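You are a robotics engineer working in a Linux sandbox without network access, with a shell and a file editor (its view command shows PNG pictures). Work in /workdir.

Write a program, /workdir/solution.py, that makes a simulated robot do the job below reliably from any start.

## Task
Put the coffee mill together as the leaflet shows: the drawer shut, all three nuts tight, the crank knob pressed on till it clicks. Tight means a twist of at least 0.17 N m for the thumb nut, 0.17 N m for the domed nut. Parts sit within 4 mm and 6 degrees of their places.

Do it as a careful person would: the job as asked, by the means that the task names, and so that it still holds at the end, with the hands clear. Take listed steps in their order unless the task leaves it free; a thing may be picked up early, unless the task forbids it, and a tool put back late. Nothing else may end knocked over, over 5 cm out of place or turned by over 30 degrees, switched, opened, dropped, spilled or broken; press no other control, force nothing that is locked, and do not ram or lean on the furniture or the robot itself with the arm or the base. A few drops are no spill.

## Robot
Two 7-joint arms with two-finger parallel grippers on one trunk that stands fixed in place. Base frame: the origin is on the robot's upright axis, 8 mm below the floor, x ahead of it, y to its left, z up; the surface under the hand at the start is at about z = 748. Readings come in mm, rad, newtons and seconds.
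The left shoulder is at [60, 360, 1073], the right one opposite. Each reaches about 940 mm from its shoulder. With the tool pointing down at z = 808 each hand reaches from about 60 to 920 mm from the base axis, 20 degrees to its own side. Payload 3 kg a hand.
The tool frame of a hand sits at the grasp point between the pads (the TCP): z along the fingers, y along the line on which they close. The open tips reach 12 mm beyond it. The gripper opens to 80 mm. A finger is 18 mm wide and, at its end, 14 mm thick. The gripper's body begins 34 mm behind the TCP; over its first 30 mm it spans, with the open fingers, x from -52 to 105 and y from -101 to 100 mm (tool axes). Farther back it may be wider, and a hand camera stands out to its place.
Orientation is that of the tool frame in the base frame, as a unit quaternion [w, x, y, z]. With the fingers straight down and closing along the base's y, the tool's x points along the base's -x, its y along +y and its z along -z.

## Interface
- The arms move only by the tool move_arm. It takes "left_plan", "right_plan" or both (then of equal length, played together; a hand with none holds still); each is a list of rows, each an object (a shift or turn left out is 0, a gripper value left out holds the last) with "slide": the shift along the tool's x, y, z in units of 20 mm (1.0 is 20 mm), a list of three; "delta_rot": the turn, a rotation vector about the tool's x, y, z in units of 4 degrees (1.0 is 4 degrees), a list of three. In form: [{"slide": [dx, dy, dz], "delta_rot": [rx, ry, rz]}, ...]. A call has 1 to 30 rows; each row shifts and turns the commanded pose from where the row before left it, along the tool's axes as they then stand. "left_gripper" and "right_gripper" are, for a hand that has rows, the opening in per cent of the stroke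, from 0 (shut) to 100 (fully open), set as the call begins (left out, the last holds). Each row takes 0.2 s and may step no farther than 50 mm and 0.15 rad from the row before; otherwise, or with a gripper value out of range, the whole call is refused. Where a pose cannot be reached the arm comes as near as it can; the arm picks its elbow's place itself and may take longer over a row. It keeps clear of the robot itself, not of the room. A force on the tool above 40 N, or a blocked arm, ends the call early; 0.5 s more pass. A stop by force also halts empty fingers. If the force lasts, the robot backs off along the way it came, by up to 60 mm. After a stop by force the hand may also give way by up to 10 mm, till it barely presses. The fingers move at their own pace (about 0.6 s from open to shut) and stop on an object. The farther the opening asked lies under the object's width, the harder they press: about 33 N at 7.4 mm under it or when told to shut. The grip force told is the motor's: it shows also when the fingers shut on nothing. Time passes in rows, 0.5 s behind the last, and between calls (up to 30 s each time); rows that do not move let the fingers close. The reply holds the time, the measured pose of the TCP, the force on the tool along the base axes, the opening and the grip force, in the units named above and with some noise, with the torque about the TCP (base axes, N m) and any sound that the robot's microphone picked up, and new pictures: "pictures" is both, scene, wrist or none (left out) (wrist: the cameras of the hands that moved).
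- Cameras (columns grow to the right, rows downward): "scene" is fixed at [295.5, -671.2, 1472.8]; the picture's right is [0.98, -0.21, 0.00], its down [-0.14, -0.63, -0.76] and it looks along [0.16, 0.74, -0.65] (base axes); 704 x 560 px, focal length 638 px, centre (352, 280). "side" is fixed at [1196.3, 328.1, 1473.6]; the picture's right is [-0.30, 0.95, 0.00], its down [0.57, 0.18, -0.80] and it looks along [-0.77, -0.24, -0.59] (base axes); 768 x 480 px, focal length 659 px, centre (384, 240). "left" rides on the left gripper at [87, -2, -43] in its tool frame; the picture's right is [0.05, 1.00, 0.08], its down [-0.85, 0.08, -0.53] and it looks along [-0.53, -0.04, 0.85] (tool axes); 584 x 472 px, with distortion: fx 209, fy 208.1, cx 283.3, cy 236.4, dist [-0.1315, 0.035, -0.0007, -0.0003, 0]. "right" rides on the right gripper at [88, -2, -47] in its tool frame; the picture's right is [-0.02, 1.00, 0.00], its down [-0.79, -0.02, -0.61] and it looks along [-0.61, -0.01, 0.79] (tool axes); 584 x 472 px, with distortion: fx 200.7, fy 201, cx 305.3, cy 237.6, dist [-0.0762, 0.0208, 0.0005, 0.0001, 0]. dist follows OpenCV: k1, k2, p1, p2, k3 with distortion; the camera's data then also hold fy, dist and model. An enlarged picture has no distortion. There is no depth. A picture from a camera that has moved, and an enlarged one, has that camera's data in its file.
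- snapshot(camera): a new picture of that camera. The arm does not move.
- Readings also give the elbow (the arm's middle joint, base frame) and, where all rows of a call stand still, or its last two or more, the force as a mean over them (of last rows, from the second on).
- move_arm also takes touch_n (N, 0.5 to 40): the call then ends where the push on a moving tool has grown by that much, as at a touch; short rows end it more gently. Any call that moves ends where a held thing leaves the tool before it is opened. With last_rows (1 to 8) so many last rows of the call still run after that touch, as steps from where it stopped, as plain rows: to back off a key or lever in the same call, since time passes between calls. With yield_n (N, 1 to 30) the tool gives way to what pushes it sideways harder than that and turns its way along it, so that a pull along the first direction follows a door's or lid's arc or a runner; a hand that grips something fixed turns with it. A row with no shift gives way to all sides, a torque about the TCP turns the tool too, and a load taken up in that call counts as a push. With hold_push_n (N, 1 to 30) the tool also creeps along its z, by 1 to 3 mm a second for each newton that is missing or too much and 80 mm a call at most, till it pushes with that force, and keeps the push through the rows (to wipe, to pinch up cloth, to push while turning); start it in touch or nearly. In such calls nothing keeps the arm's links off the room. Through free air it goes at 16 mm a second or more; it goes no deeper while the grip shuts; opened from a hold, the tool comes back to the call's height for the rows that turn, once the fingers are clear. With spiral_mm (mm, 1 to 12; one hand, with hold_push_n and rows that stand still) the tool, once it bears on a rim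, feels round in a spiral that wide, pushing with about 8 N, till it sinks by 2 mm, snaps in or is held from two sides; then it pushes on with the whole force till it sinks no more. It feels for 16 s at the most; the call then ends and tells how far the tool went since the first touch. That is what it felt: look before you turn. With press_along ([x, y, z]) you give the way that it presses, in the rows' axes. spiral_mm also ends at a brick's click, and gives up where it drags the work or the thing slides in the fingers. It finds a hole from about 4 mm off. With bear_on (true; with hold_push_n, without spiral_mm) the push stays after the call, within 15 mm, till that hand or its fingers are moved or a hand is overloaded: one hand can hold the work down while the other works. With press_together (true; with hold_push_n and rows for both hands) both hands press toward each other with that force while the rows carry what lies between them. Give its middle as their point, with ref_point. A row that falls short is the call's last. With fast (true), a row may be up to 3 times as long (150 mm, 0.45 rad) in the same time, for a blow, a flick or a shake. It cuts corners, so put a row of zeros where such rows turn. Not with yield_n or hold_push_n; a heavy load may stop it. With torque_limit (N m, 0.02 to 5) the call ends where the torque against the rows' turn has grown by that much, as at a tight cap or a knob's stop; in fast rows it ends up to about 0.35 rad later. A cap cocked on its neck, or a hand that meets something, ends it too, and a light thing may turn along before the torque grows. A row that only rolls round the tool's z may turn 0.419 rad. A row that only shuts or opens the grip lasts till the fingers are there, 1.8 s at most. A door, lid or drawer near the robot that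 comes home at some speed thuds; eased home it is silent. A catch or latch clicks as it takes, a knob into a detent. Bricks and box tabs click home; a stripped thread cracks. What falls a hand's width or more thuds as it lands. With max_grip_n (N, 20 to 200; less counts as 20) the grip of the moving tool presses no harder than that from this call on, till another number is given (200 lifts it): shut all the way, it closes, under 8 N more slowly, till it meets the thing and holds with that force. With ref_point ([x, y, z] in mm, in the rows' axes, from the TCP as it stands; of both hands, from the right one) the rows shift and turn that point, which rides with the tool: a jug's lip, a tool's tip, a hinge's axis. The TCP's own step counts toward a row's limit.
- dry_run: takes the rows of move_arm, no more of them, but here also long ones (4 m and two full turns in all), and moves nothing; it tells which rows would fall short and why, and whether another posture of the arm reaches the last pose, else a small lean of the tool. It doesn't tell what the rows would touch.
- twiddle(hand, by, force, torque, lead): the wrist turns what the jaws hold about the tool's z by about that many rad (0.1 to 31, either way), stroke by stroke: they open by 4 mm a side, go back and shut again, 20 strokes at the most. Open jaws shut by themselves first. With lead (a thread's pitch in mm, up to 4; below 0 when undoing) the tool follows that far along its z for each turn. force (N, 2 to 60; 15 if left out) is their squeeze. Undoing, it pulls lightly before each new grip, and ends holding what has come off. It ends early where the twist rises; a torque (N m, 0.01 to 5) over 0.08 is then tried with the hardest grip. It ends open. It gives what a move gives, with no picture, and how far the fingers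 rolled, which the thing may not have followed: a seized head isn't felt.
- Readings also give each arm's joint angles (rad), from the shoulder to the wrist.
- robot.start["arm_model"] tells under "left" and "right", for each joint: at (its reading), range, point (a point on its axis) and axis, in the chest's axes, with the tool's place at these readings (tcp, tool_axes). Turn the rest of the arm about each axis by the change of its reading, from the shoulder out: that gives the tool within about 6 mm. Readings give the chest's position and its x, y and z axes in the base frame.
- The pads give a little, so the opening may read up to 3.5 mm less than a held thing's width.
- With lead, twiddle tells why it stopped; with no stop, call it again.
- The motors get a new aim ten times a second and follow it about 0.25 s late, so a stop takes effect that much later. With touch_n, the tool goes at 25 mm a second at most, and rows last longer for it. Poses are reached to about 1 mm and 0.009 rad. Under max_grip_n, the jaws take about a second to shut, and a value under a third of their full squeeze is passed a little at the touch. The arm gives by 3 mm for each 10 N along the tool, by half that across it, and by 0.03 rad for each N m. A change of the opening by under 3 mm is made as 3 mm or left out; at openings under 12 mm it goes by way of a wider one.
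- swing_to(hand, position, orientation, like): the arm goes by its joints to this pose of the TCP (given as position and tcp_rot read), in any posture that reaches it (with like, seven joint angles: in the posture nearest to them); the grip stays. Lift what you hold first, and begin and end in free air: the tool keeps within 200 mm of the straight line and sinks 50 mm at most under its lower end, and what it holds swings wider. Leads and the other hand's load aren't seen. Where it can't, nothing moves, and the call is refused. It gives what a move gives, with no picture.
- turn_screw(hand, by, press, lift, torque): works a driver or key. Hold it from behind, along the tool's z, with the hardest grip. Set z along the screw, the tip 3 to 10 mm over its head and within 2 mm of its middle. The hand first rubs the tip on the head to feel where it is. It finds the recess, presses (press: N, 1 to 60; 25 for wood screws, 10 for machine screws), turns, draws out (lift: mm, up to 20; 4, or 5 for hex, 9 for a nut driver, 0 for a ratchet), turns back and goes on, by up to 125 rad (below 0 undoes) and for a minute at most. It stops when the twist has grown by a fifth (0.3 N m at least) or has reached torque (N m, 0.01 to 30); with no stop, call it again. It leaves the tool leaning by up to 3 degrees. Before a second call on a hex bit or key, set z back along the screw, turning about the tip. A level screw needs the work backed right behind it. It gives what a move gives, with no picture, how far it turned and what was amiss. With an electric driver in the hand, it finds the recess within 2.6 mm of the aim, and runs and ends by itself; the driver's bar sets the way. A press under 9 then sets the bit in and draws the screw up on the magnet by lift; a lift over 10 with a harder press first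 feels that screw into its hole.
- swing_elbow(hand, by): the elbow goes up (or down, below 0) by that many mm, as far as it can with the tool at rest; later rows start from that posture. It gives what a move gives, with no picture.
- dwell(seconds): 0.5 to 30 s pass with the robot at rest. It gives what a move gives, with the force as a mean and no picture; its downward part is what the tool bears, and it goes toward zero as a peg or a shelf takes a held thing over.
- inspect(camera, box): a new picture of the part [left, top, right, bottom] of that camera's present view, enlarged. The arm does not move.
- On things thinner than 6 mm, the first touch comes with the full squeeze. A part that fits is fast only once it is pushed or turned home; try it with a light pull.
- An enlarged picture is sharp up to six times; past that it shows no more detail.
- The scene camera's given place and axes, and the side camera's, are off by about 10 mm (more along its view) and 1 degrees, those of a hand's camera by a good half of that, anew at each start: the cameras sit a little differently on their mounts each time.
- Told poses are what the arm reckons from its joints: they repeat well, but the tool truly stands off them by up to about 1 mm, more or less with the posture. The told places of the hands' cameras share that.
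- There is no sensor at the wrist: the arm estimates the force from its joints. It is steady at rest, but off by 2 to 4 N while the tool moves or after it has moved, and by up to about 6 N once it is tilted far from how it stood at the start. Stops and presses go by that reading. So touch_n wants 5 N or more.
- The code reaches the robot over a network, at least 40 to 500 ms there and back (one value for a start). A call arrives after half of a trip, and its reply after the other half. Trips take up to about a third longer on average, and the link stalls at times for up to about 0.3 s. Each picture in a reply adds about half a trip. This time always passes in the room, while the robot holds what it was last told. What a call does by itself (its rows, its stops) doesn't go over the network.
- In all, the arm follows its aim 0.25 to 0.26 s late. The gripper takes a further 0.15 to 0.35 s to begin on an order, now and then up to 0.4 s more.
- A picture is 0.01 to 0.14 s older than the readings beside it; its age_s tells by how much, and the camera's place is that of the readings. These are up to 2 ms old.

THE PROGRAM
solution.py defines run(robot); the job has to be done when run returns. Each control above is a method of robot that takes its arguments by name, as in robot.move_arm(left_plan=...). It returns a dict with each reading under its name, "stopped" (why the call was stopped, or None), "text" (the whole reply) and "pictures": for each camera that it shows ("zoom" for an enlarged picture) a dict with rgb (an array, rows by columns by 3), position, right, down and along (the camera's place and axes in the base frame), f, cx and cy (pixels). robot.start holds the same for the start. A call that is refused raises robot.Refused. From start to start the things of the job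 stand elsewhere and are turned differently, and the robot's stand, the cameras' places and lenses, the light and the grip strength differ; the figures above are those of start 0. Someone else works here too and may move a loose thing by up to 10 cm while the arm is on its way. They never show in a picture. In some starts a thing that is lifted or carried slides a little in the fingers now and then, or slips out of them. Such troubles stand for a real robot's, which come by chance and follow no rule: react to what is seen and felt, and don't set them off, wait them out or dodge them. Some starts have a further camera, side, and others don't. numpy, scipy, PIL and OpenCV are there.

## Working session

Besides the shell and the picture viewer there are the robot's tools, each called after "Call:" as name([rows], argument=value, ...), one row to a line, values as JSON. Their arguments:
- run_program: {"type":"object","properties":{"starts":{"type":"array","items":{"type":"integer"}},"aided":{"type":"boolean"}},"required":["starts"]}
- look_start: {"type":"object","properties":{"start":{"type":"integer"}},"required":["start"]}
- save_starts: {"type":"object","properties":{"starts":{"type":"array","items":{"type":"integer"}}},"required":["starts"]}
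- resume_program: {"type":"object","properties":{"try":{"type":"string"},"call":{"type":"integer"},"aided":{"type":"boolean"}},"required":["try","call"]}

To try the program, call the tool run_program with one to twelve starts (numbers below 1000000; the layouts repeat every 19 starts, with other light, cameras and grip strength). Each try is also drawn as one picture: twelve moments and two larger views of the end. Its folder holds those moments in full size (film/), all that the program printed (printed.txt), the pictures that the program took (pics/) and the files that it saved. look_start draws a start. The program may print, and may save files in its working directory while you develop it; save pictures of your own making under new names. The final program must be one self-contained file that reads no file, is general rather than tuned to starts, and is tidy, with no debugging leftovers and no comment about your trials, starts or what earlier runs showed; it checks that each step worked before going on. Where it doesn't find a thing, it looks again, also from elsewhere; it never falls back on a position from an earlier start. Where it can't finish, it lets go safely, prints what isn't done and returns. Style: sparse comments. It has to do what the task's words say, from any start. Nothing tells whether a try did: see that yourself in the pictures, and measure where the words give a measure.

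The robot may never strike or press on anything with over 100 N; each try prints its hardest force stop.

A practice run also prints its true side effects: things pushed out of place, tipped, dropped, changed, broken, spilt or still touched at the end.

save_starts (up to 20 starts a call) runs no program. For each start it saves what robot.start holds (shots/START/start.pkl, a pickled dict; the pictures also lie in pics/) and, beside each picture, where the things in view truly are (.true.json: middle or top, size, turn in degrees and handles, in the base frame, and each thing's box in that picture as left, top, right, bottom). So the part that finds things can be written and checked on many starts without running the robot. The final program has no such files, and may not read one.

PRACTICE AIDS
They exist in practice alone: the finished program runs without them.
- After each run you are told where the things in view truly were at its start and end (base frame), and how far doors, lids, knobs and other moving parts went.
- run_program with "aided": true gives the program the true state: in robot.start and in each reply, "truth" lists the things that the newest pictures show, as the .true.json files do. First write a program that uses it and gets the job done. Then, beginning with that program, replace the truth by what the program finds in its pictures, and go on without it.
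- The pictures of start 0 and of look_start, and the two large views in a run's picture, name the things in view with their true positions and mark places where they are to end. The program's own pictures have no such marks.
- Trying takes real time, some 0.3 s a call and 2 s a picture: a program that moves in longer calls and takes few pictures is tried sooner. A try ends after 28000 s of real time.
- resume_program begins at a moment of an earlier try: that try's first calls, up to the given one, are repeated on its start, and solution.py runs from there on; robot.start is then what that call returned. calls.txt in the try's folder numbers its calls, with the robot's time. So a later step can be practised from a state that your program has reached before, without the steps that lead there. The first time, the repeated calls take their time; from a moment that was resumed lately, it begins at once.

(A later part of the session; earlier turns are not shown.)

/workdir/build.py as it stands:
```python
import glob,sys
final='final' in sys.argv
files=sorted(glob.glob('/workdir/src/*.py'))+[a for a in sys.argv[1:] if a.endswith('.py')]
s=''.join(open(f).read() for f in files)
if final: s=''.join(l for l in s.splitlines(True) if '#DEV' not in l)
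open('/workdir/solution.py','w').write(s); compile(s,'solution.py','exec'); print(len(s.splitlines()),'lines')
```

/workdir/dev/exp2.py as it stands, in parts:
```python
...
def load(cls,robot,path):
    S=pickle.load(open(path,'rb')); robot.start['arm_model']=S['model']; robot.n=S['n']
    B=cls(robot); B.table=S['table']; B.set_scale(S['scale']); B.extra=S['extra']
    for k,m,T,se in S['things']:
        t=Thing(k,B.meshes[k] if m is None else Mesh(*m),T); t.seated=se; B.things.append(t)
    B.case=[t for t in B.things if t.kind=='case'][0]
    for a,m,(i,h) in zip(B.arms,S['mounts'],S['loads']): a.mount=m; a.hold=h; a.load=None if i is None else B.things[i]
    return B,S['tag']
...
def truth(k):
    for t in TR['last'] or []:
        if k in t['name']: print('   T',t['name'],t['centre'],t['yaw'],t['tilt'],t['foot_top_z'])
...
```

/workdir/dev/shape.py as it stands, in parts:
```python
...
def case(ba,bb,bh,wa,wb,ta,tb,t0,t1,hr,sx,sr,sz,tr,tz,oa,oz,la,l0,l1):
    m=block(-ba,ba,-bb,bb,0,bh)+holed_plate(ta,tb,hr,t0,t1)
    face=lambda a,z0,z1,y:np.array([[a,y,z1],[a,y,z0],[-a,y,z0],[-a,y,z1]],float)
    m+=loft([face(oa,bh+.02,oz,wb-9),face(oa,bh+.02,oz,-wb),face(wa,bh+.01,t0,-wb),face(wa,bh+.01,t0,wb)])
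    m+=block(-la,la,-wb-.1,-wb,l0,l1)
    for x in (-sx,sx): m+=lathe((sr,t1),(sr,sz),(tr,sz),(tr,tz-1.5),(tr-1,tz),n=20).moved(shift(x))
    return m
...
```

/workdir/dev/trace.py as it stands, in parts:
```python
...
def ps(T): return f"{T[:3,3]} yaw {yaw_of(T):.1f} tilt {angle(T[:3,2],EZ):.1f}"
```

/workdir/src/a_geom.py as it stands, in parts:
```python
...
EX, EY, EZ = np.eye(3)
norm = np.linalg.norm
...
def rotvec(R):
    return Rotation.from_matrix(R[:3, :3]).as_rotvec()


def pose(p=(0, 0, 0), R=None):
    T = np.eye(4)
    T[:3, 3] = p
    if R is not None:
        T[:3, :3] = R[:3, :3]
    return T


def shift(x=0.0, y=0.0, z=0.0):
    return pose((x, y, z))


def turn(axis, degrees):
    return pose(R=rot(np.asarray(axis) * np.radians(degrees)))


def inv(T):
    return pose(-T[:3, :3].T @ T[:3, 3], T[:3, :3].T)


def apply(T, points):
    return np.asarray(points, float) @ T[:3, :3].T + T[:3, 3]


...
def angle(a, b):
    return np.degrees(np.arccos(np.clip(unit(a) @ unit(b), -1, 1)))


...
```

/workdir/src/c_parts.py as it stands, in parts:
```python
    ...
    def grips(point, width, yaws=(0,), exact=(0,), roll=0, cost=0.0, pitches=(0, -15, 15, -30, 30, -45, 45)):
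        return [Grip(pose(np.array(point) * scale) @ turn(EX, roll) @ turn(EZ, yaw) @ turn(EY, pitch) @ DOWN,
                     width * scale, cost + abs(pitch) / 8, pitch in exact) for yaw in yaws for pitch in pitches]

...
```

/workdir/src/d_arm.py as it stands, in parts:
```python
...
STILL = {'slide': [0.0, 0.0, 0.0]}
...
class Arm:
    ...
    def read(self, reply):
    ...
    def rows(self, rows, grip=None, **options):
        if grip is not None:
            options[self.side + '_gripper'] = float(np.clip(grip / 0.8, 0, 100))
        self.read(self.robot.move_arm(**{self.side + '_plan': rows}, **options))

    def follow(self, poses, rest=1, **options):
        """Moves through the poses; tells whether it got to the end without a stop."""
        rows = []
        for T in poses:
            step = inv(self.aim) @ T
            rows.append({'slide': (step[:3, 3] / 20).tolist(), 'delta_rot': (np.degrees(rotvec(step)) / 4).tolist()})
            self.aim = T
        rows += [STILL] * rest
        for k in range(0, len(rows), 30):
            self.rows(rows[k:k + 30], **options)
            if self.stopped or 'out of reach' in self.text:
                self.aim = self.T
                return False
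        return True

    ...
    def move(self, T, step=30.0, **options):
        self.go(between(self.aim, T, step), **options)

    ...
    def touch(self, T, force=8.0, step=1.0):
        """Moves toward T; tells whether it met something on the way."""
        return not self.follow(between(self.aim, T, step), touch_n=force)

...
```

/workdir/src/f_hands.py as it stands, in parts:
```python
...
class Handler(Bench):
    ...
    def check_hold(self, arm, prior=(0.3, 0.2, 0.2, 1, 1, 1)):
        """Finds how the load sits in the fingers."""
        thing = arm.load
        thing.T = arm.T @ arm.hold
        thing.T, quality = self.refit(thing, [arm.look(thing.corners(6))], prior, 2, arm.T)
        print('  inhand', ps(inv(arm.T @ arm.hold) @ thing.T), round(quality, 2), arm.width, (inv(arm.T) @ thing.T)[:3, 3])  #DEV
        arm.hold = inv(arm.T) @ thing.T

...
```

View /workdir/v/a.png

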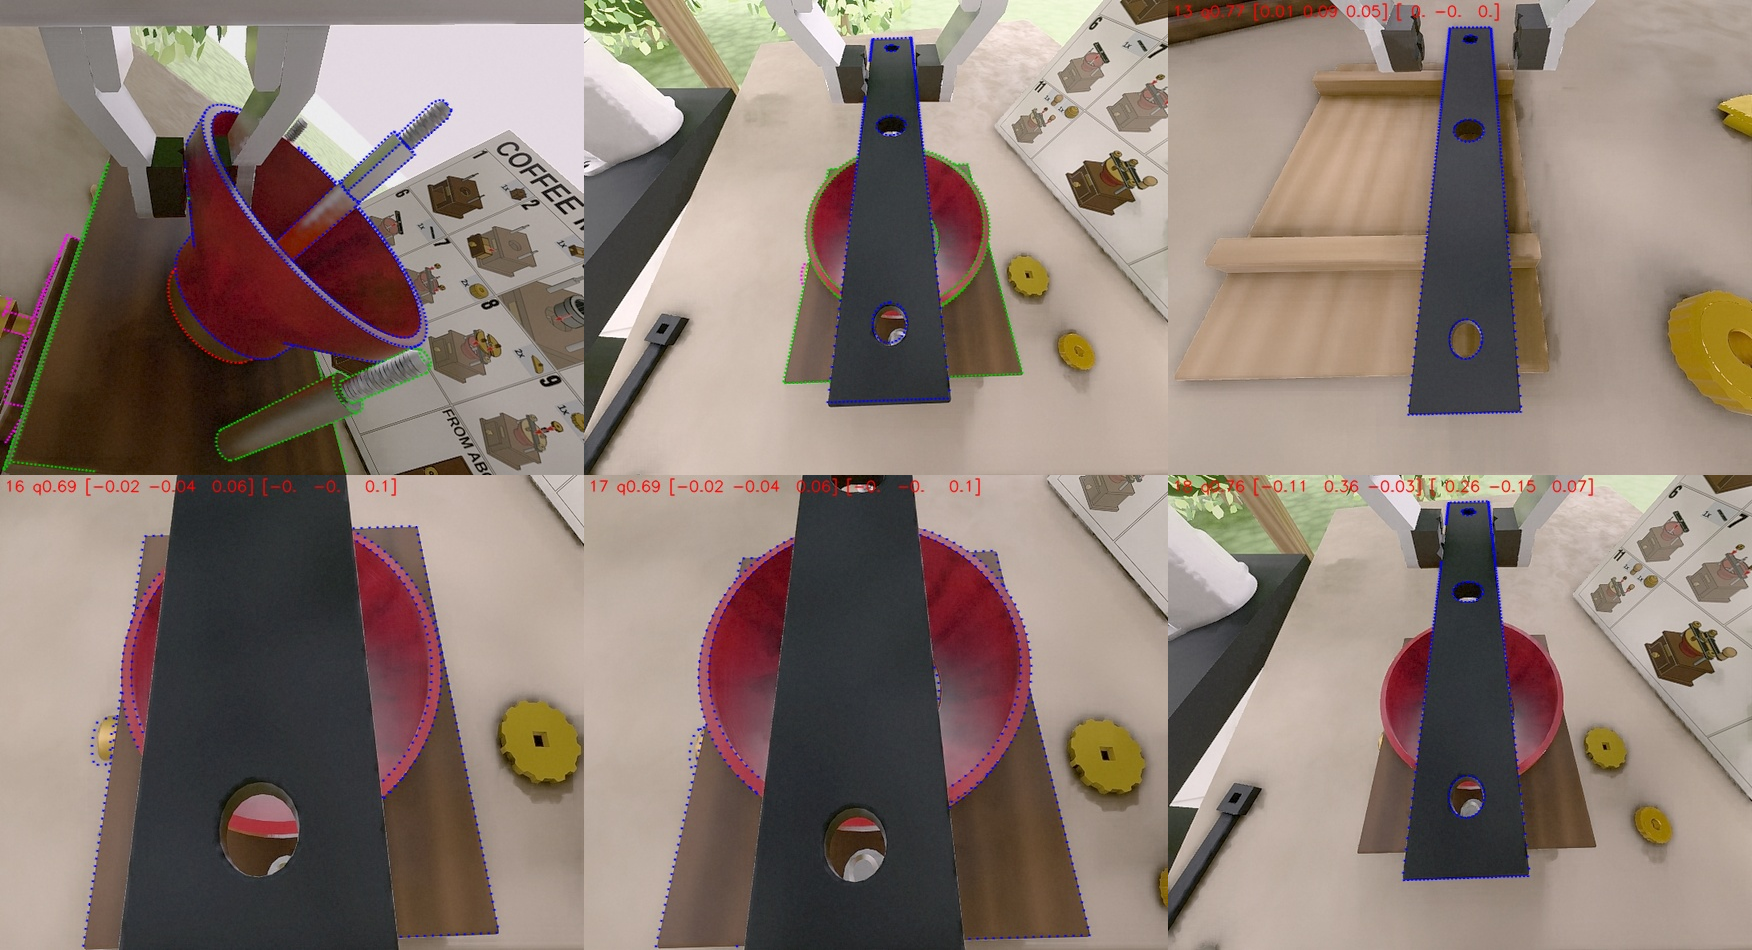

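```bash
cd /workdir && cp dev/steps.py dev/steps_a.py && cat > dev/steps.py <<'E'
B,tag=load(Handler,robot,'/workdir/runs/010_start0/state_162.pkl'); A=B.arms[1]
rng=np.random.default_rng(0)
def err(T): return np.r_[(A.T-T)[:3,3],np.degrees(rotvec(A.T[:3,:3]@T[:3,:3].T))]
A.move(shift(z=30)@A.aim); T0=A.aim
print('still')
for i in range(4): A.rows([STILL]*2); print(err(T0))
for name in ('plain','down','dither','dither3'):
    print(name)
    for i in range(6):
        T=pose(rng.normal(0,2,3))@T0
        if name=='plain': A.follow([T],rest=1)
        if name=='down': A.follow([shift(z=z)@T for z in (10,10,8,6,4,2,0)],rest=1)
        if name=='dither': A.follow([shift(a*np.cos(k*np.pi/2),a*np.sin(k*np.pi/2))@T for k,a in enumerate(np.linspace(2,0,14))],rest=1)
        if name=='dither3': A.follow([T],rest=8)
        e=err(T); A.rows([STILL]); print(e,err(T)[:3])
print('steps')
T=A.aim
for d in [EX]*8+[-EX]*10+[EY]*8+[-EY]*8:
    T=pose(d*.3)@T; A.follow([T],rest=1); print((T-T0)[:3,3],(A.T-T0)[:3,3],err(T)[3:])
E
```

```text
(no output)
```

Call:
resume_program(try="010_start0", call=188)

```text
start 0: the program ran to its end; ended at 440 s after 89 calls; force stops 0; side effects: wj mill bridge is still touched; picture: runs/011_start0/film.png
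truly, at the start (base frame, mm): mill case middle [518.0, 129.0, 829.0], turned -87.0 degrees; grounds drawer middle [349.0, 480.0, 771.0], turned 56.0 degrees; burr ring middle [494.0, 494.0, 764.0], turned -21.0 degrees; burr spindle middle [474.0, 357.0, 818.0], turned 75.0 degrees; bean hopper middle [331.0, 234.0, 771.0], turned -78.0 degrees; bridge bar middle [586.0, -109.0, 765.0], turned -116.0 degrees; half lid middle [371.0, -138.0, 760.0], turned -104.0 degrees; half lid middle [730.0, -178.0, 760.0], turned -74.0 degrees; spacer sleeve middle [336.0, -11.0, 754.0], turned 142.0 degrees; setting ring middle [647.0, 134.0, 752.0], turned -1.0 degrees; crank arm middle [301.0, 41.0, 760.0], turned -98.0 degrees; thumb nut middle [667.0, 73.0, 754.0], turned 68.0 degrees; thumb nut middle [616.0, -193.0, 754.0], turned 39.0 degrees; domed nut middle [665.0, -218.0, 757.0], turned 74.0 degrees; crank knob middle [476.0, -273.0, 762.0], turned -137.0 degrees; parts rest middle [563.0, -98.0, 754.0], turned -116.0 degrees
truly, at the end (base frame, mm): mill case middle [520.0, 129.0, 829.0], turned -87.0 degrees; grounds drawer middle [499.0, 128.0, 783.0], turned -87.0 degrees; burr ring middle [520.0, 129.0, 838.0], turned -48.0 degrees; burr spindle middle [520.0, 129.0, 872.0], turned 3.0 degrees; bean hopper middle [519.0, 129.0, 867.0], turned -105.0 degrees; bridge bar middle [513.0, 128.0, 978.0], turned -87.0 degrees; half lid middle [371.0, -138.0, 760.0], turned -104.0 degrees; half lid middle [730.0, -178.0, 760.0], turned -74.0 degrees; spacer sleeve middle [336.0, -11.0, 754.0], turned 142.0 degrees; setting ring middle [647.0, 134.0, 752.0], turned -1.0 degrees; crank arm middle [301.0, 41.0, 760.0], turned -98.0 degrees; thumb nut middle [667.0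, 73.0, 754.0], turned 68.0 degrees; thumb nut middle [616.0, -193.0, 754.0], turned 39.0 degrees; domed nut middle [665.0, -218.0, 757.0], turned 74.0 degrees; crank knob middle [476.0, -273.0, 762.0], turned -137.0 degrees; spindle holder middle [489.0, 286.0, 759.0], turned -61.0 degrees
   0.    0.  ] [-1.36 -0.28  1.06]
[-1.48 -0.18  0.52  0.    0.    0.  ] [-1.48 -0.28  0.62]
[-2.08 -0.63  0.79  0.    0.    0.  ] [-2.08 -0.63  0.89]
dither
[-2.19 -1.24  0.63  0.    0.    0.  ] [-2.09 -1.24  0.73]
[-1.59 -0.78  0.07  0.    0.    0.  ] [-1.59 -0.78  0.07]
[-1.69 -1.06  0.37  0.    0.    0.  ] [-1.69 -1.06  0.47]
[-2.07 -0.72  0.08  0.    0.    0.  ] [-1.97 -0.72  0.08]
[-2.5  -0.83 -0.31  0.    0.    0.  ] [-2.5  -0.93 -0.21]
[-2.58 -1.49 -0.01  0.    0.    0.  ] [-2.58 -1.49  0.09]
dither3
[-2.22 -1.19  0.14  0.    0.    0.  ] [-2.12 -1.29  0.14]
[-2.09 -0.73 -0.18  0.    0.    0.  ] [-2.09 -0.73 -0.18]
[-2.03 -0.66  0.22  0.    0.    0.  ] [-2.03 -0.66  0.22]
[-2.31 -0.86  0.32  0.    0.    0.  ] [-2.31 -0.86  0.22]
[-2.27 -1.14  0.13  0.    0.    0.  ] [-2.27 -1.14  0.23]
[-1.99 -1.6   0.23  0.    0.    0.  ] [-1.99 -1.6   0.33]
steps
[-4.11  0.1   1.37] [-6.5 -1.5  1.7] [0. 0. 0.]
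[-3.81  0.1   1.37] [-6.4 -1.5  1.7] [0. 0. 0.]
[-3.51  0.1   1.37] [-6.4 -1.5  1.7] [0. 0. 0.]
[-3.21  0.1   1.37] [-5.6 -0.8  1.5] [0. 0. 0.]
[-2.91  0.1   1.37] [-5.6 -0.8  1.5] [0. 0. 0.]
[-2.61  0.1   1.37] [-4.5 -1.1  1.5] [0. 0. 0.]
[-2.31  0.1   1.37] [-4.6 -1.1  1.5] [0. 0. 0.]
[-2.01  0.1   1.37] [-4.6 -1.1  1.5] [0. 0. 0.]
[-2.31  0.1   1.37] [-4.6 -1.1  1.5] [0. 0. 0.]
[-2.61  0.1   1.37] [-4.6 -1.1  1.5] [0. 0. 0.]
[-2.91  0.1   1.37] [-4.6 -1.1  1.5] [0. 0. 0.]
[-3.21  0.1   1.37] [-5.4 -0.5  1.5] [0. 0. 0.]
[-3.51  0.1   1.37] [-5.3 -0.6  1.5] [0. 0. 0.]
[-3.81  0.1   1.37] [-5.3 -0.6  1.5] [0. 0. 0.]
[-4.11  0.1   1.37] [-6.7 -0.4  1.9] [0. 0. 0.]
[-4.41  0.1   1.37] [-6.6 -0.5  1.8] [0. 0. 0.]
[-4.71  0.1   1.37] [-6.6 -0.5  1.8] [0. 0. 0.]
[-5.01  0.1   1.37] [-7.6 -1.2  1.7] [0. 0. 0.]
[-5.01  0.4   1.37] [-7.6 -1.2  1.5] [0. 0. 0.]
[-5.01  0.7   1.37] [-7.2 -0.5  1.4] [0. 0. 0.]
[-5.01  1.    1.37] [-7.2 -0.5  1.5] [0. 0. 0.]
[-5.01  1.3   1.37] [-7.2 -0.5  1.5] [0. 0. 0.]
[-5.01  1.6   1.37] [-7.2  0.8  1.3] [0. 0. 0.]
[-5.01  1.9   1.37] [-7.1  0.8  1.3] [0. 0. 0.]
[-5.01  2.2   1.37] [-7.1  0.8  1.3] [0. 0. 0.]
[-5.01  2.5   1.37] [-6.7  1.9  1.9] [0. 0. 0.]
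[-5.01  2.2   1.37] [-6.8  0.7  1.4] [0. 0. 0.]
[-5.01  1.9   1.37] [-6.9  0.7  1.2] [0. 0. 0.]
[-5.01  1.6   1.37] [-6.9  0.7  1.2] [0. 0. 0.]
[-5.01  1.3   1.37] [-7.2 -0.4  1.9] [0. 0. 0.]
[-5.01  1.    1.37] [-7.2 -0.3  1.7] [0. 0. 0.]
[-5.01  0.7   1.37] [-7.2 -0.3  1.8] [0. 0. 0.]
[-5.01  0.4   1.37] [-7.2 -0.3  1.8] [0. 0. 0.]
[-5.01  0.1   1.37] [-7.1 -1.2  1.5] [0. 0. 0.]
```

```bash
cd /workdir && cut -c1-200 $(ls -d runs/0* | tail -1)/printed.txt
```

```text
   > 312.0 left 1.17 times; it has an f, cx and cy of its own
   > 312.0 right 1.17 times; it has an f, cx and cy of its own
still
[-0.3  0.3  0.3  0.   0.   0. ]
[-0.3  0.3  0.3  0.   0.   0. ]
[-0.3  0.3  0.3  0.   0.   0. ]
[-0.3  0.3  0.3  0.   0.   0. ]
plain
[-0.65 -0.24  0.72  0.    0.    0.  ] [-0.65 -0.24  0.62]
[-0.71  0.57  0.58  0.    0.    0.  ] [-0.71  0.57  0.68]
[-0.21  0.21  0.31  0.    0.    0.  ] [-0.21  0.21  0.21]
[-0.47 -0.15  0.22  0.    0.    0.  ] [-0.47 -0.15  0.12]
[-0.65  0.04  0.59  0.    0.    0.  ] [-0.55  0.04  0.79]
[-0.04  0.29  0.83  0.    0.    0.  ] [-0.14  0.39  1.13]
down
[-0.32  0.21  0.66  0.    0.    0.  ] [-0.32  0.31  0.76]
[-0.63 -0.27  0.8   0.    0.    0.  ] [-0.63 -0.17  0.9 ]
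[-1.11  0.01  0.59  0.    0.    0.  ] [-1.11  0.01  0.69]
[-1.36 -0.28  0.86  0.    0.    0.  ] [-1.36 -0.28  1.06]
[-1.48 -0.18  0.52  0.    0.    0.  ] [-1.48 -0.28  0.62]
[-2.08 -0.63  0.79  0.    0.    0.  ] [-2.08 -0.63  0.89]
dither
[-2.19 -1.24  0.63  0.    0.    0.  ] [-2.09 -1.24  0.73]
[-1.59 -0.78  0.07  0.    0.    0.  ] [-1.59 -0.78  0.07]
[-1.69 -1.06  0.37  0.    0.    0.  ] [-1.69 -1.06  0.47]
[-2.07 -0.72  0.08  0.    0.    0.  ] [-1.97 -0.72  0.08]
[-2.5  -0.83 -0.31  0.    0.    0.  ] [-2.5  -0.93 -0.21]
[-2.58 -1.49 -0.01  0.    0.    0.  ] [-2.58 -1.49  0.09]
dither3
[-2.22 -1.19  0.14  0.    0.    0.  ] [-2.12 -1.29  0.14]
[-2.09 -0.73 -0.18  0.    0.    0.  ] [-2.09 -0.73 -0.18]
[-2.03 -0.66  0.22  0.    0.    0.  ] [-2.03 -0.66  0.22]
[-2.31 -0.86  0.32  0.    0.    0.  ] [-2.31 -0.86  0.22]
[-2.27 -1.14  0.13  0.    0.    0.  ] [-2.27 -1.14  0.23]
[-1.99 -1.6   0.23  0.    0.    0.  ] [-1.99 -1.6   0.33]
steps
[-4.11  0.1   1.37] [-6.5 -1.5  1.7] [0. 0. 0.]
[-3.81  0.1   1.37] [-6.4 -1.5  1.7] [0. 0. 0.]
[-3.51  0.1   1.37] [-6.4 -1.5  1.7] [0. 0. 0.]
[-3.21  0.1   1.37] [-5.6 -0.8  1.5] [0. 0. 0.]
[-2.91  0.1   1.37] [-5.6 -0.8  1.5] [0. 0. 0.]
[-2.61  0.1   1.37] [-4.5 -1.1  1.5] [0. 0. 0.]
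[-2.31  0.1   1.37] [-4.6 -1.1  1.5] [0. 0. 0.]
[-2.01  0.1   1.37] [-4.6 -1.1  1.5] [0. 0. 0.]
[-2.31  0.1   1.37] [-4.6 -1.1  1.5] [0. 0. 0.]
[-2.61  0.1   1.37] [-4.6 -1.1  1.5] [0. 0. 0.]
[-2.91  0.1   1.37] [-4.6 -1.1  1.5] [0. 0. 0.]
[-3.21  0.1   1.37] [-5.4 -0.5  1.5] [0. 0. 0.]
[-3.51  0.1   1.37] [-5.3 -0.6  1.5] [0. 0. 0.]
[-3.81  0.1   1.37] [-5.3 -0.6  1.5] [0. 0. 0.]
[-4.11  0.1   1.37] [-6.7 -0.4  1.9] [0. 0. 0.]
[-4.41  0.1   1.37] [-6.6 -0.5  1.8] [0. 0. 0.]
[-4.71  0.1   1.37] [-6.6 -0.5  1.8] [0. 0. 0.]
[-5.01  0.1   1.37] [-7.6 -1.2  1.7] [0. 0. 0.]
[-5.01  0.4   1.37] [-7.6 -1.2  1.5] [0. 0. 0.]
[-5.01  0.7   1.37] [-7.2 -0.5  1.4] [0. 0. 0.]
[-5.01  1.    1.37] [-7.2 -0.5  1.5] [0. 0. 0.]
[-5.01  1.3   1.37] [-7.2 -0.5  1.5] [0. 0. 0.]
[-5.01  1.6   1.37] [-7.2  0.8  1.3] [0. 0. 0.]
[-5.01  1.9   1.37] [-7.1  0.8  1.3] [0. 0. 0.]
[-5.01  2.2   1.37] [-7.1  0.8  1.3] [0. 0. 0.]
[-5.01  2.5   1.37] [-6.7  1.9  1.9] [0. 0. 0.]
[-5.01  2.2   1.37] [-6.8  0.7  1.4] [0. 0. 0.]
[-5.01  1.9   1.37] [-6.9  0.7  1.2] [0. 0. 0.]
[-5.01  1.6   1.37] [-6.9  0.7  1.2] [0. 0. 0.]
[-5.01  1.3   1.37] [-7.2 -0.4  1.9] [0. 0. 0.]
[-5.01  1.    1.37] [-7.2 -0.3  1.7] [0. 0. 0.]
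[-5.01  0.7   1.37] [-7.2 -0.3  1.8] [0. 0. 0.]
[-5.01  0.4   1.37] [-7.2 -0.3  1.8] [0. 0. 0.]
[-5.01  0.1   1.37] [-7.1 -1.2  1.5] [0. 0. 0.]
```

```bash
cd /workdir && cat > dev/steps.py <<'E'
B,tag=load(Handler,robot,'/workdir/runs/010_start0/state_162.pkl'); A=B.arms[1]
def err(T): return np.r_[(A.T-T)[:3,3],np.degrees(rotvec(A.T[:3,:3]@T[:3,:3].T))]
A.move(shift(z=30)@A.aim); T0=A.aim; print(T0[:3,3])
for name in ('from above','from -x','touch'):
  print(name)
  for k in range(11):
    T=shift(k*.2)@T0; o=[]
    for j in range(2):
        if name=='from above': A.follow([shift(z=3)@T]*3+[T],rest=1)
        elif name=='from -x': A.follow([shift(-3)@T]*3+[T],rest=1)
        else: A.follow([shift(z=3)@T]*3+[shift(z=2)@T,shift(z=1)@T,T],rest=0,touch_n=8)
        o.append(A.T[:3,3]-T0[:3,3])
    print(round(k*.2,1),*o)
print('turn')
for k in range(12):
    T=T0@turn(EZ,k*.15); A.follow([T]); print(round(k*.15,2),err(T0))
E
```

```text
(no output)
```

Call:
resume_program(try="010_start0", call=188)

```text
start 0: the program ran to its end; ended at 448 s after 81 calls; force stops 0; side effects: wj mill bridge is still touched; picture: runs/012_start0/film.png
truly, at the start (base frame, mm): mill case middle [518.0, 129.0, 829.0], turned -87.0 degrees; grounds drawer middle [349.0, 480.0, 771.0], turned 56.0 degrees; burr ring middle [494.0, 494.0, 764.0], turned -21.0 degrees; burr spindle middle [474.0, 357.0, 818.0], turned 75.0 degrees; bean hopper middle [331.0, 234.0, 771.0], turned -78.0 degrees; bridge bar middle [586.0, -109.0, 765.0], turned -116.0 degrees; half lid middle [371.0, -138.0, 760.0], turned -104.0 degrees; half lid middle [730.0, -178.0, 760.0], turned -74.0 degrees; spacer sleeve middle [336.0, -11.0, 754.0], turned 142.0 degrees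; setting ring middle [647.0, 134.0, 752.0], turned -1.0 degrees; crank arm middle [301.0, 41.0, 760.0], turned -98.0 degrees; thumb nut middle [667.0, 73.0, 754.0], turned 68.0 degrees; thumb nut middle [616.0, -193.0, 754.0], turned 39.0 degrees; domed nut middle [665.0, -218.0, 757.0], turned 74.0 degrees; crank knob middle [476.0, -273.0, 762.0], turned -137.0 degrees; parts rest middle [563.0, -98.0, 754.0], turned -116.0 degrees
truly, at the end (base frame, mm): mill case middle [520.0, 129.0, 829.0], turned -87.0 degrees; grounds drawer middle [499.0, 128.0, 783.0], turned -87.0 degrees; burr ring middle [520.0, 129.0, 838.0], turned -48.0 degrees; burr spindle middle [520.0, 129.0, 872.0], turned 3.0 degrees; bean hopper middle [519.0, 129.0, 867.0], turned -105.0 degrees; bridge bar middle [517.0, 130.0, 977.0], turned -89.0 degrees; half lid middle [371.0, -138.0, 760.0], turned -104.0 degrees; half lid middle [730.0, -178.0, 760.0], turned -74.0 degrees; spacer sleeve middle [336.0, -11.0, 754.0], turned 142.0 degrees; setting ring middle [647.0, 134.0, 752.0], turned -1.0 degrees; crank arm middle [301.0, 41.0, 760.0], turned -98.0 degrees; thumb nut middle [667.0, 73.0, 754.0], turned 68.0 degrees; thumb nut middle [616.0, -193.0, 754.0], turned 39.0 degrees; domed nut middle [665.0, -218.0, 757.0], turned 74.0 degrees; crank knob middle [476.0, -273.0, 762.0], turned -137.0 degrees; spindle holder middle [489.0, 286.0, 759.0], turned -61.0 degrees
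   > 312.0 left 1.17 times; it has an f, cx and cy of its own
   > 312.0 right 1.17 times; it has an f, cx and cy of its own
[518.9 156.5 986.9]
from above
0.0 [0.  0.4 0.2] [-0.1  0.5  0.4]
0.2 [-0.1  0.5  0.5] [-0.1  0.6  0.5]
0.4 [-0.2  0.6  0.1] [-0.2  0.6  0.6]
0.6 [0.2 0.4 0.7] [0.1 0.5 1. ]
0.8 [0.1 0.5 0.5] [0.  0.6 0.7]
1.0 [1.2 0.4 0.6] [1.2 0.6 0.8]
1.2 [1.  0.6 0.5] [0.9 0.5 0.8]
1.4 [0.9 0.6 0.6] [0.9 0.7 0.8]
1.6 [ 1.4 -0.3  0. ] [1.2 0.  0.4]
1.8 [1.2 0.  0.4] [1.1 0.  0.8]
2.0 [1.6 0.2 0.7] [1.6 0.3 0.9]
from -x
0.0 [-0.4  0.   0.5] [-0.8  0.1  0.5]
0.2 [-0.3  0.4  0.1] [-0.6  0.2  0.3]
0.4 [-0.2  0.4  0.2] [-0.4  0.5  0.5]
0.6 [0.3 0.5 0.1] [0.  0.3 0. ]
0.8 [0.4 0.1 0.5] [0.8 0.3 0.7]
1.0 [0.8 0.6 0.6] [0.4 0.6 0.4]
1.2 [0.9 0.3 0.5] [0.8 0.2 0.2]
1.4 [0.3 0.3 0.4] [0.8 0.2 0.2]
1.6 [1.  0.3 0.1] [0.8 0.  0.1]
1.8 [1.2 0.2 0.1] [1.2 0.4 0.1]
2.0 [1.8 0.3 0.6] [1.8 0.3 0.6]
touch
0.0 [-0.2  0.1  0.7] [-0.1  0.1  0.7]
0.2 [0.  0.2 0.7] [0.1 0.2 0.8]
0.4 [0.2 0.3 0.8] [-0.7  0.8  0.6]
0.6 [-0.2  0.8  0.5] [-0.1  0.6  0.8]
0.8 [0.  0.7 0.9] [-0.1  0.2  0.8]
1.0 [0.  0.3 0.5] [-0.3  0.3  0.6]
1.2 [0.  0.2 0.5] [0.  0.1 0.7]
1.4 [0.2 0.2 0.8] [-0.7  0.4  0.6]
1.6 [-0.2  0.5  0.9] [-0.1  0.5  0.8]
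1.8 [0.  0.6 0.8] [0.  0.7 0.9]
2.0 [0.1 0.7 0.7] [-0.1  0.8  0.8]
turn
0.0 [-2.3  0.2  1.2  0.   0.   0. ]
0.15 [-2.2  0.3  0.7  0.   0.   0. ]
0.3 [-2.4   0.6   0.1   0.16  0.   -0.49]
0.45 [-2.1   0.5   0.7   0.16  0.   -0.49]
0.6 [-2.2   0.5   0.7   0.16  0.   -0.49]
0.75 [-2.1   0.5   0.2   0.23  0.08 -0.98]
0.9 [-2.1   0.5   0.2   0.23  0.08 -0.98]
1.05 [-2.1   0.5   0.2   0.23  0.08 -0.98]
1.2 [-2.1   0.5   0.2   0.23  0.08 -0.98]
1.35 [-2.1   0.5   0.8   0.31 -0.   -1.46]
1.5 [-2.1   0.5   0.7   0.31 -0.   -1.46]
1.65 [-2.1   0.5   0.7   0.31 -0.   -1.46]
```

```bash
cd /workdir && cut -c1-200 $(ls -d runs/0* | tail -1)/printed.txt | head -8
```

```text
   > 312.0 left 1.17 times; it has an f, cx and cy of its own
   > 312.0 right 1.17 times; it has an f, cx and cy of its own
[518.9 156.5 986.9]
from above
0.0 [0.  0.4 0.2] [-0.1  0.5  0.4]
0.2 [-0.1  0.5  0.5] [-0.1  0.6  0.5]
0.4 [-0.2  0.6  0.1] [-0.2  0.6  0.6]
0.6 [0.2 0.4 0.7] [0.1 0.5 1. ]
```

```bash
cd /workdir && cat > dev/steps.py <<'E'
B,tag=load(Handler,robot,'/workdir/runs/010_start0/state_162.pkl'); A=B.arms[1]
t=[t for t in B.things if t.kind=='bridge'][0]; A.load=t; A.hold=inv(B.grips['bridge'][0].G)
B.check_hold(A,[1,1,1,3,3,3]); print(ps(inv(B.case.T)@t.T))
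A.rows([STILL]*3,hold_push_n=8,spiral_mm=2); print(A.text[-500:]); print(ps(inv(B.case.T)@A.T@A.hold),A.force,A.stopped)
B.check_hold(A,[1,1,1,3,3,3]); print(ps(inv(B.case.T)@t.T)); truth('bridge'); truth('case'); truth('spindle')
E
```

```text
(no output)
```

Call:
resume_program(try="010_start0", call=190, aided=true)

```text
start 0: the program ran to its end; ended at 338 s after 5 calls; force stops 0; side effects: wj mill bridge is still touched; picture: runs/013_start0/film.png
truly, at the start (base frame, mm): mill case middle [518.0, 129.0, 829.0], turned -87.0 degrees; grounds drawer middle [349.0, 480.0, 771.0], turned 56.0 degrees; burr ring middle [494.0, 494.0, 764.0], turned -21.0 degrees; burr spindle middle [474.0, 357.0, 818.0], turned 75.0 degrees; bean hopper middle [331.0, 234.0, 771.0], turned -78.0 degrees; bridge bar middle [586.0, -109.0, 765.0], turned -116.0 degrees; half lid middle [371.0, -138.0, 760.0], turned -104.0 degrees; half lid middle [730.0, -178.0, 760.0], turned -74.0 degrees; spacer sleeve middle [336.0, -11.0, 754.0], turned 142.0 degrees; setting ring middle [647.0, 134.0, 752.0], turned -1.0 degrees; crank arm middle [301.0, 41.0, 760.0], turned -98.0 degrees; thumb nut middle [667.0, 73.0, 754.0], turned 68.0 degrees; thumb nut middle [616.0, -193.0, 754.0], turned 39.0 degrees; domed nut middle [665.0, -218.0, 757.0], turned 74.0 degrees; crank knob middle [476.0, -273.0, 762.0], turned -137.0 degrees; parts rest middle [563.0, -98.0, 754.0], turned -116.0 degrees
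truly, at the end (base frame, mm): mill case middle [520.0, 129.0, 829.0], turned -87.0 degrees; grounds drawer middle [499.0, 128.0, 783.0], turned -87.0 degrees; burr ring middle [520.0, 129.0, 838.0], turned -48.0 degrees; burr spindle middle [520.0, 128.0, 872.0], turned 3.0 degrees; bean hopper middle [519.0, 129.0, 867.0], turned -105.0 degrees; bridge bar middle [520.0, 129.0, 917.0], turned -88.0 degrees; half lid middle [371.0, -138.0, 760.0], turned -104.0 degrees; half lid middle [730.0, -178.0, 760.0], turned -74.0 degrees; spacer sleeve middle [336.0, -11.0, 754.0], turned 142.0 degrees; setting ring middle [647.0, 134.0, 752.0], turned -1.0 degrees; crank arm middle [301.0, 41.0, 760.0], turned -98.0 degrees; thumb nut middle [667.0, 73.0, 754.0], turned 68.0 degrees; thumb nut middle [616.0, -193.0, 754.0], turned 39.0 degrees; domed nut middle [665.0, -218.0, 757.0], turned 74.0 degrees; crank knob middle [476.0, -273.0, 762.0], turned -137.0 degrees; spindle holder middle [489.0, 286.0, 759.0], turned -61.0 degrees
  inhand [0.09 0.15 0.64] yaw 0.2 tilt 0.6 0.76 20.3 [26.91  0.15 12.86]
[ -0.88  -0.49 165.28] yaw -179.9 tilt 1.8
   > 337.3 right the right tool went since the first touch: [0.7, -1.0, 0.1]
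-0.003]
right_ft_force: [-0.7, 2.3, 7.3]
right_mean force: [-0.86, 1.24, 6.1]
right_torque: [-0.48, -0.21, 0.03]
right_grip_width: 20.3
right_finger_force: 32.7
right_joint angles: [0.693, 0.604, 0.18, 1.588, -0.113, 0.983, -0.688]
right_elbow: [239.9, -191.0, 1286.9]
right joints allow a turn about the tool's z of: [3.142, -3.316]
the right tool went since the first touch: [0.7, -1.0, 0.1]
chest position: [-0.2, 0.1, 1072.9]
chest axes: [[1.0, 0.0, 0.0001], [0.0, 1.0, 0.0], [-0.0001, 0.0, 1.0]]
[ -0.07  -0.07 165.14] yaw 179.1 tilt 1.7 [-0.7  2.3  7.3] None
  inhand [-0.29  0.26 -0.21] yaw -0.1 tilt 0.4 0.76 20.3 [27.21  0.41 13.07]
[  0.22  -0.33 164.94] yaw 179.0 tilt 1.9
   T bridge bar [520.0, 129.0, 917.0] -88.0 2 [910.0, 923.0]
   T mill case [520.0, 129.0, 829.0] -87.0 0 [748.0, 910.0]
   T burr spindle [520.0, 128.0, 872.0] 3.0 1 [802.0, 942.0]
   T spindle holder [489.0, 286.0, 759.0] -61.0 0 [748.0, 771.0]
```

```bash
cd /workdir && cat > dev/steps.py <<'E'
B,tag=load(Handler,robot,'/workdir/runs/010_start0/state_162.pkl'); A=B.arms[1]
A.move(shift(z=30)@A.aim); T0=A.aim; print(T0[:3,3])
T=T0; last=A.T
for d in [EX]*45+[-EX]*45+[EZ]*35+[-EZ]*35:
    T=pose(d*.1)@T; A.follow([T],rest=0)
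    if norm((A.T-last)[:3,3])>.25: print((T-T0)[:3,3],A.T[:3,3],(A.T-T)[:3,3]); last=A.T
E
```

```text
(no output)
```

Call:
resume_program(try="010_start0", call=188)

```text
start 0: the program ran to its end; ended at 467 s after 163 calls; force stops 0; side effects: wj mill bridge is still touched; picture: runs/014_start0/film.png
truly, at the start (base frame, mm): mill case middle [518.0, 129.0, 829.0], turned -87.0 degrees; grounds drawer middle [349.0, 480.0, 771.0], turned 56.0 degrees; burr ring middle [494.0, 494.0, 764.0], turned -21.0 degrees; burr spindle middle [474.0, 357.0, 818.0], turned 75.0 degrees; bean hopper middle [331.0, 234.0, 771.0], turned -78.0 degrees; bridge bar middle [586.0, -109.0, 765.0], turned -116.0 degrees; half lid middle [371.0, -138.0, 760.0], turned -104.0 degrees; half lid middle [730.0, -178.0, 760.0], turned -74.0 degrees; spacer sleeve middle [336.0, -11.0, 754.0], turned 142.0 degrees; setting ring middle [647.0, 134.0, 752.0], turned -1.0 degrees; crank arm middle [301.0, 41.0, 760.0], turned -98.0 degrees; thumb nut middle [667.0, 73.0, 754.0], turned 68.0 degrees; thumb nut middle [616.0, -193.0, 754.0], turned 39.0 degrees; domed nut middle [665.0, -218.0, 757.0], turned 74.0 degrees; crank knob middle [476.0, -273.0, 762.0], turned -137.0 degrees; parts rest middle [563.0, -98.0, 754.0], turned -116.0 degrees
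truly, at the end (base frame, mm): mill case middle [520.0, 129.0, 829.0], turned -87.0 degrees; grounds drawer middle [499.0, 128.0, 783.0], turned -87.0 degrees; burr ring middle [520.0, 129.0, 838.0], turned -48.0 degrees; burr spindle middle [520.0, 129.0, 872.0], turned 3.0 degrees; bean hopper middle [519.0, 129.0, 867.0], turned -105.0 degrees; bridge bar middle [519.0, 130.0, 977.0], turned -87.0 degrees; half lid middle [371.0, -138.0, 760.0], turned -104.0 degrees; half lid middle [730.0, -178.0, 760.0], turned -74.0 degrees; spacer sleeve middle [336.0, -11.0, 754.0], turned 142.0 degrees; setting ring middle [647.0, 134.0, 752.0], turned -1.0 degrees; crank arm middle [301.0, 41.0, 760.0], turned -98.0 degrees; thumb nut middle [667.0, 73.0, 754.0], turned 68.0 degrees; thumb nut middle [616.0, -193.0, 754.0], turned 39.0 degrees; domed nut middle [665.0, -218.0, 757.0], turned 74.0 degrees; crank knob middle [476.0, -273.0, 762.0], turned -137.0 degrees; spindle holder middle [489.0, 286.0, 759.0], turned -61.0 degrees
   > 312.0 left 1.17 times; it has an f, cx and cy of its own
   > 312.0 right 1.17 times; it has an f, cx and cy of its own
[518.9 156.5 986.9]
[0.9 0.  0. ] [519.8 156.5 987.7] [-0.   0.   0.8]
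[1.8 0.  0. ] [520.7 156.6 987.2] [-0.   0.1  0.3]
[2.9 0.  0. ] [521.3 156.8 987.1] [-0.5  0.3  0.2]
[3. 0. 0.] [521.4 156.9 987.4] [-0.5  0.4  0.5]
[3.6 0.  0. ] [522.5 156.8 988. ] [-0.   0.3  1.1]
[3.7 0.  0. ] [522.5 156.7 987.2] [-0.1  0.2  0.3]
[3.1 0.  0. ] [521.4 157.  986.6] [-0.6  0.5 -0.3]
[3. 0. 0.] [521.4 157.  987.6] [-0.5  0.5  0.7]
[2. 0. 0.] [520.3 157.3 986.7] [-0.6  0.8 -0.2]
[1.8 0.  0. ] [520.1 156.8 987.2] [-0.6  0.3  0.3]
[1.7 0.  0. ] [520.1 156.8 987.5] [-0.5  0.3  0.6]
[0.9 0.  0. ] [519.2 157.2 986.9] [-0.6  0.7  0. ]
[0. 0. 0.] [518.4 157.2 987.6] [-0.5  0.7  0.7]
[0.  0.  0.7] [518.2 156.4 988.2] [-0.7 -0.1  0.6]
[0.  0.  1.2] [518.2 156.3 988.6] [-0.7 -0.2  0.5]
[0.  0.  1.7] [518.1 156.5 989.1] [-0.8  0.   0.5]
[0.  0.  2.2] [518.1 156.5 989.6] [-0.8  0.   0.5]
[0.  0.  2.7] [518.3 156.5 990.2] [-0.6  0.   0.6]
[0.  0.  3.3] [518.3 156.4 990.8] [-0.6 -0.1  0.6]
[0.  0.  2.7] [518.3 156.5 990.1] [-0.6  0.   0.5]
[0.  0.  2.3] [518.3 156.5 989.7] [-0.6  0.   0.5]
[0.  0.  1.8] [518.3 156.6 989.1] [-0.6  0.1  0.4]
[0.  0.  1.4] [518.3 156.7 988.7] [-0.6  0.2  0.4]
[0.  0.  0.9] [518.1 156.7 988.3] [-0.8  0.2  0.5]
[0.  0.  0.4] [518.1 156.7 987.8] [-0.8  0.2  0.5]
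```

```bash
cd /workdir && cat > dev/steps.py <<'E'
B,tag=load(Handler,robot,'/workdir/runs/010_start0/state_162.pkl'); A=B.arms[1]
A.move(shift(z=60)@A.aim); print(angle(-A.T[:3,2],EZ))
for v in (.001,.003,.004,.006,.007,.013,.017):
  for z in (0,.05):
    T=A.T; A.rows([{'slide':[0,v,z]}]*25+[STILL]); a=(inv(T)@A.T)[:3,3]; A.rows([{'slide':[0,-25*v,-25*z]},STILL,STILL])
    print(v,z,round(v*500,2),a,(inv(T)@A.T)[:3,3])
for v in (.01,.02,.035):
    T=A.T; A.rows([{'delta_rot':[0,0,v]}]*25+[STILL]); print(v*100,np.degrees(rotvec(inv(T)@A.T)))
E
```

```text
(no output)
```

Call:
resume_program(try="010_start0", call=188)

```text
start 0: the program ran to its end; ended at 435 s after 34 calls; force stops 0; side effects: wj mill bridge is still touched; picture: runs/015_start0/film.png
truly, at the start (base frame, mm): mill case middle [518.0, 129.0, 829.0], turned -87.0 degrees; grounds drawer middle [349.0, 480.0, 771.0], turned 56.0 degrees; burr ring middle [494.0, 494.0, 764.0], turned -21.0 degrees; burr spindle middle [474.0, 357.0, 818.0], turned 75.0 degrees; bean hopper middle [331.0, 234.0, 771.0], turned -78.0 degrees; bridge bar middle [586.0, -109.0, 765.0], turned -116.0 degrees; half lid middle [371.0, -138.0, 760.0], turned -104.0 degrees; half lid middle [730.0, -178.0, 760.0], turned -74.0 degrees; spacer sleeve middle [336.0, -11.0, 754.0], turned 142.0 degrees; setting ring middle [647.0, 134.0, 752.0], turned -1.0 degrees; crank arm middle [301.0, 41.0, 760.0], turned -98.0 degrees; thumb nut middle [667.0, 73.0, 754.0], turned 68.0 degrees; thumb nut middle [616.0, -193.0, 754.0], turned 39.0 degrees; domed nut middle [665.0, -218.0, 757.0], turned 74.0 degrees; crank knob middle [476.0, -273.0, 762.0], turned -137.0 degrees; parts rest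 middle [563.0, -98.0, 754.0], turned -116.0 degrees
truly, at the end (base frame, mm): mill case middle [520.0, 129.0, 829.0], turned -87.0 degrees; grounds drawer middle [499.0, 128.0, 783.0], turned -87.0 degrees; burr ring middle [520.0, 129.0, 838.0], turned -48.0 degrees; burr spindle middle [520.0, 129.0, 872.0], turned 3.0 degrees; bean hopper middle [519.0, 129.0, 867.0], turned -105.0 degrees; bridge bar middle [518.0, 129.0, 1008.0], turned -94.0 degrees; half lid middle [371.0, -138.0, 760.0], turned -104.0 degrees; half lid middle [730.0, -178.0, 760.0], turned -74.0 degrees; spacer sleeve middle [336.0, -11.0, 754.0], turned 142.0 degrees; setting ring middle [647.0, 134.0, 752.0], turned -1.0 degrees; crank arm middle [301.0, 41.0, 760.0], turned -98.0 degrees; thumb nut middle [667.0, 73.0, 754.0], turned 68.0 degrees; thumb nut middle [616.0, -193.0, 754.0], turned 39.0 degrees; domed nut middle [665.0, -218.0, 757.0], turned 74.0 degrees; crank knob middle [476.0, -273.0, 762.0], turned -137.0 degrees; spindle holder middle [489.0, 286.0, 759.0], turned -61.0 degrees
   > 312.0 left 1.17 times; it has an f, cx and cy of its own
   > 312.0 right 1.17 times; it has an f, cx and cy of its own
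1.489496150408572
0.001 0 0.5 [ 0.  -0.1 -0. ] [ 0.35 -1.18 -0.23]
0.001 0.05 0.5 [-0.27  0.19 25.21] [ 0.01 -0.3  -0.01]
0.003 0 1.5 [-0.11  2.6  -0.24] [0.04 1.4  0.23]
0.003 0.05 1.5 [-0.24  1.91 24.55] [ 0.36  1.13 -0.47]
0.004 0 2.0 [ 0.02  2.   -0.05] [-0.41  0.08  0.3 ]
0.004 0.05 2.0 [-0.18  2.7  25.07] [ 0.08  0.61 -0.38]
0.006 0 3.0 [-0.21  2.49  0.06] [0.19 0.2  0.51]
0.006 0.05 3.0 [-0.93  1.77 24.84] [-0.64 -1.42 -0.34]
0.007 0 3.5 [-0.1   2.28  0.75] [ 0.72 -0.37  0.1 ]
0.007 0.05 3.5 [-0.27  2.6  24.97] [-0.45 -1.12 -0.03]
0.013 0 6.5 [-0.31  7.28  0.57] [0.26 0.9  0.32]
0.013 0.05 6.5 [-0.17  7.42 24.39] [-0.16  1.49  0.03]
0.017 0 8.5 [-0.29  6.91 -0.54] [ 0.27 -1.59  0.16]
0.017 0.05 8.5 [-0.66  7.09 24.77] [ 0.15 -1.18 -0.43]
1.0 [-0.   -0.17  0.97]
2.0 [ 0.16 -0.02  1.86]
3.5000000000000004 [-0.1   0.04  3.57]
```

```bash
cd /workdir && python3 - <<'E'
p='src/d_arm.py'; s=open(p).read()
s=s.replace('''            rows.append({'slide': (step[:3, 3] / 20).tolist(), 'delta_rot': (np.degrees(rotvec(step)) / 4).tolist()})
            self.aim = T
''','''            step[:3, 3] = step[:3, 3].round(1)  # the robot takes shifts in tenths of a millimetre
            rows.append({'slide': (step[:3, 3] / 20).tolist(), 'delta_rot': (np.degrees(rotvec(step)) / 4).tolist()})
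            self.aim = pose(apply(self.aim, step[:3, 3]), T)
''')
open(p,'w').write(s)
E
python3 build.py dev/trace.py dev/exp2.py; cat > dev/steps.py <<'E'
B,tag=load(Handler,robot,'/workdir/runs/010_start0/state_162.pkl'); A=B.arms[1]
A.move(shift(z=40)@A.aim); T0=A.aim
for name in ('plain','up','up.7','side','circle'):
  rng=np.random.default_rng(1); print(name)
  for i in range(7):
    T=pose(rng.normal(0,15,3)*[1,1,.2])@T0
    A.move(shift(z=10)@T); A.aim=A.T; A.move(T,3); o=[]
    for k in range(7):
        e=(T-A.T)[:3,3]; o.append(round(float(norm(e[:2])),2))
        if o[-1]<.22: break
        aim=pose(e*(1 if name in('plain','up') or k==0 else .7))@A.aim
        if name=='plain': A.follow([aim])
        elif name=='side': A.follow([shift(1,-1,1.5)@aim]*2+[aim])
        elif name=='circle': A.follow([shift(1.2,0,2)@aim,shift(0,1.2,2)@aim,shift(-1,0,2)@aim,shift(0,-1,2)@aim,shift(.6,0,2)@aim,shift(0,.6,2)@aim,shift(z=1)@aim,aim])
        else: A.follow([shift(z=1.5)@aim,aim])
    a=A.T; A.touch(shift(z=-4)@A.aim); print('  ',o,'after 4 down',(A.T-a)[:3,3],round(norm((T-A.T)[:2,3]),2))
E
```

```text
995 lines
```

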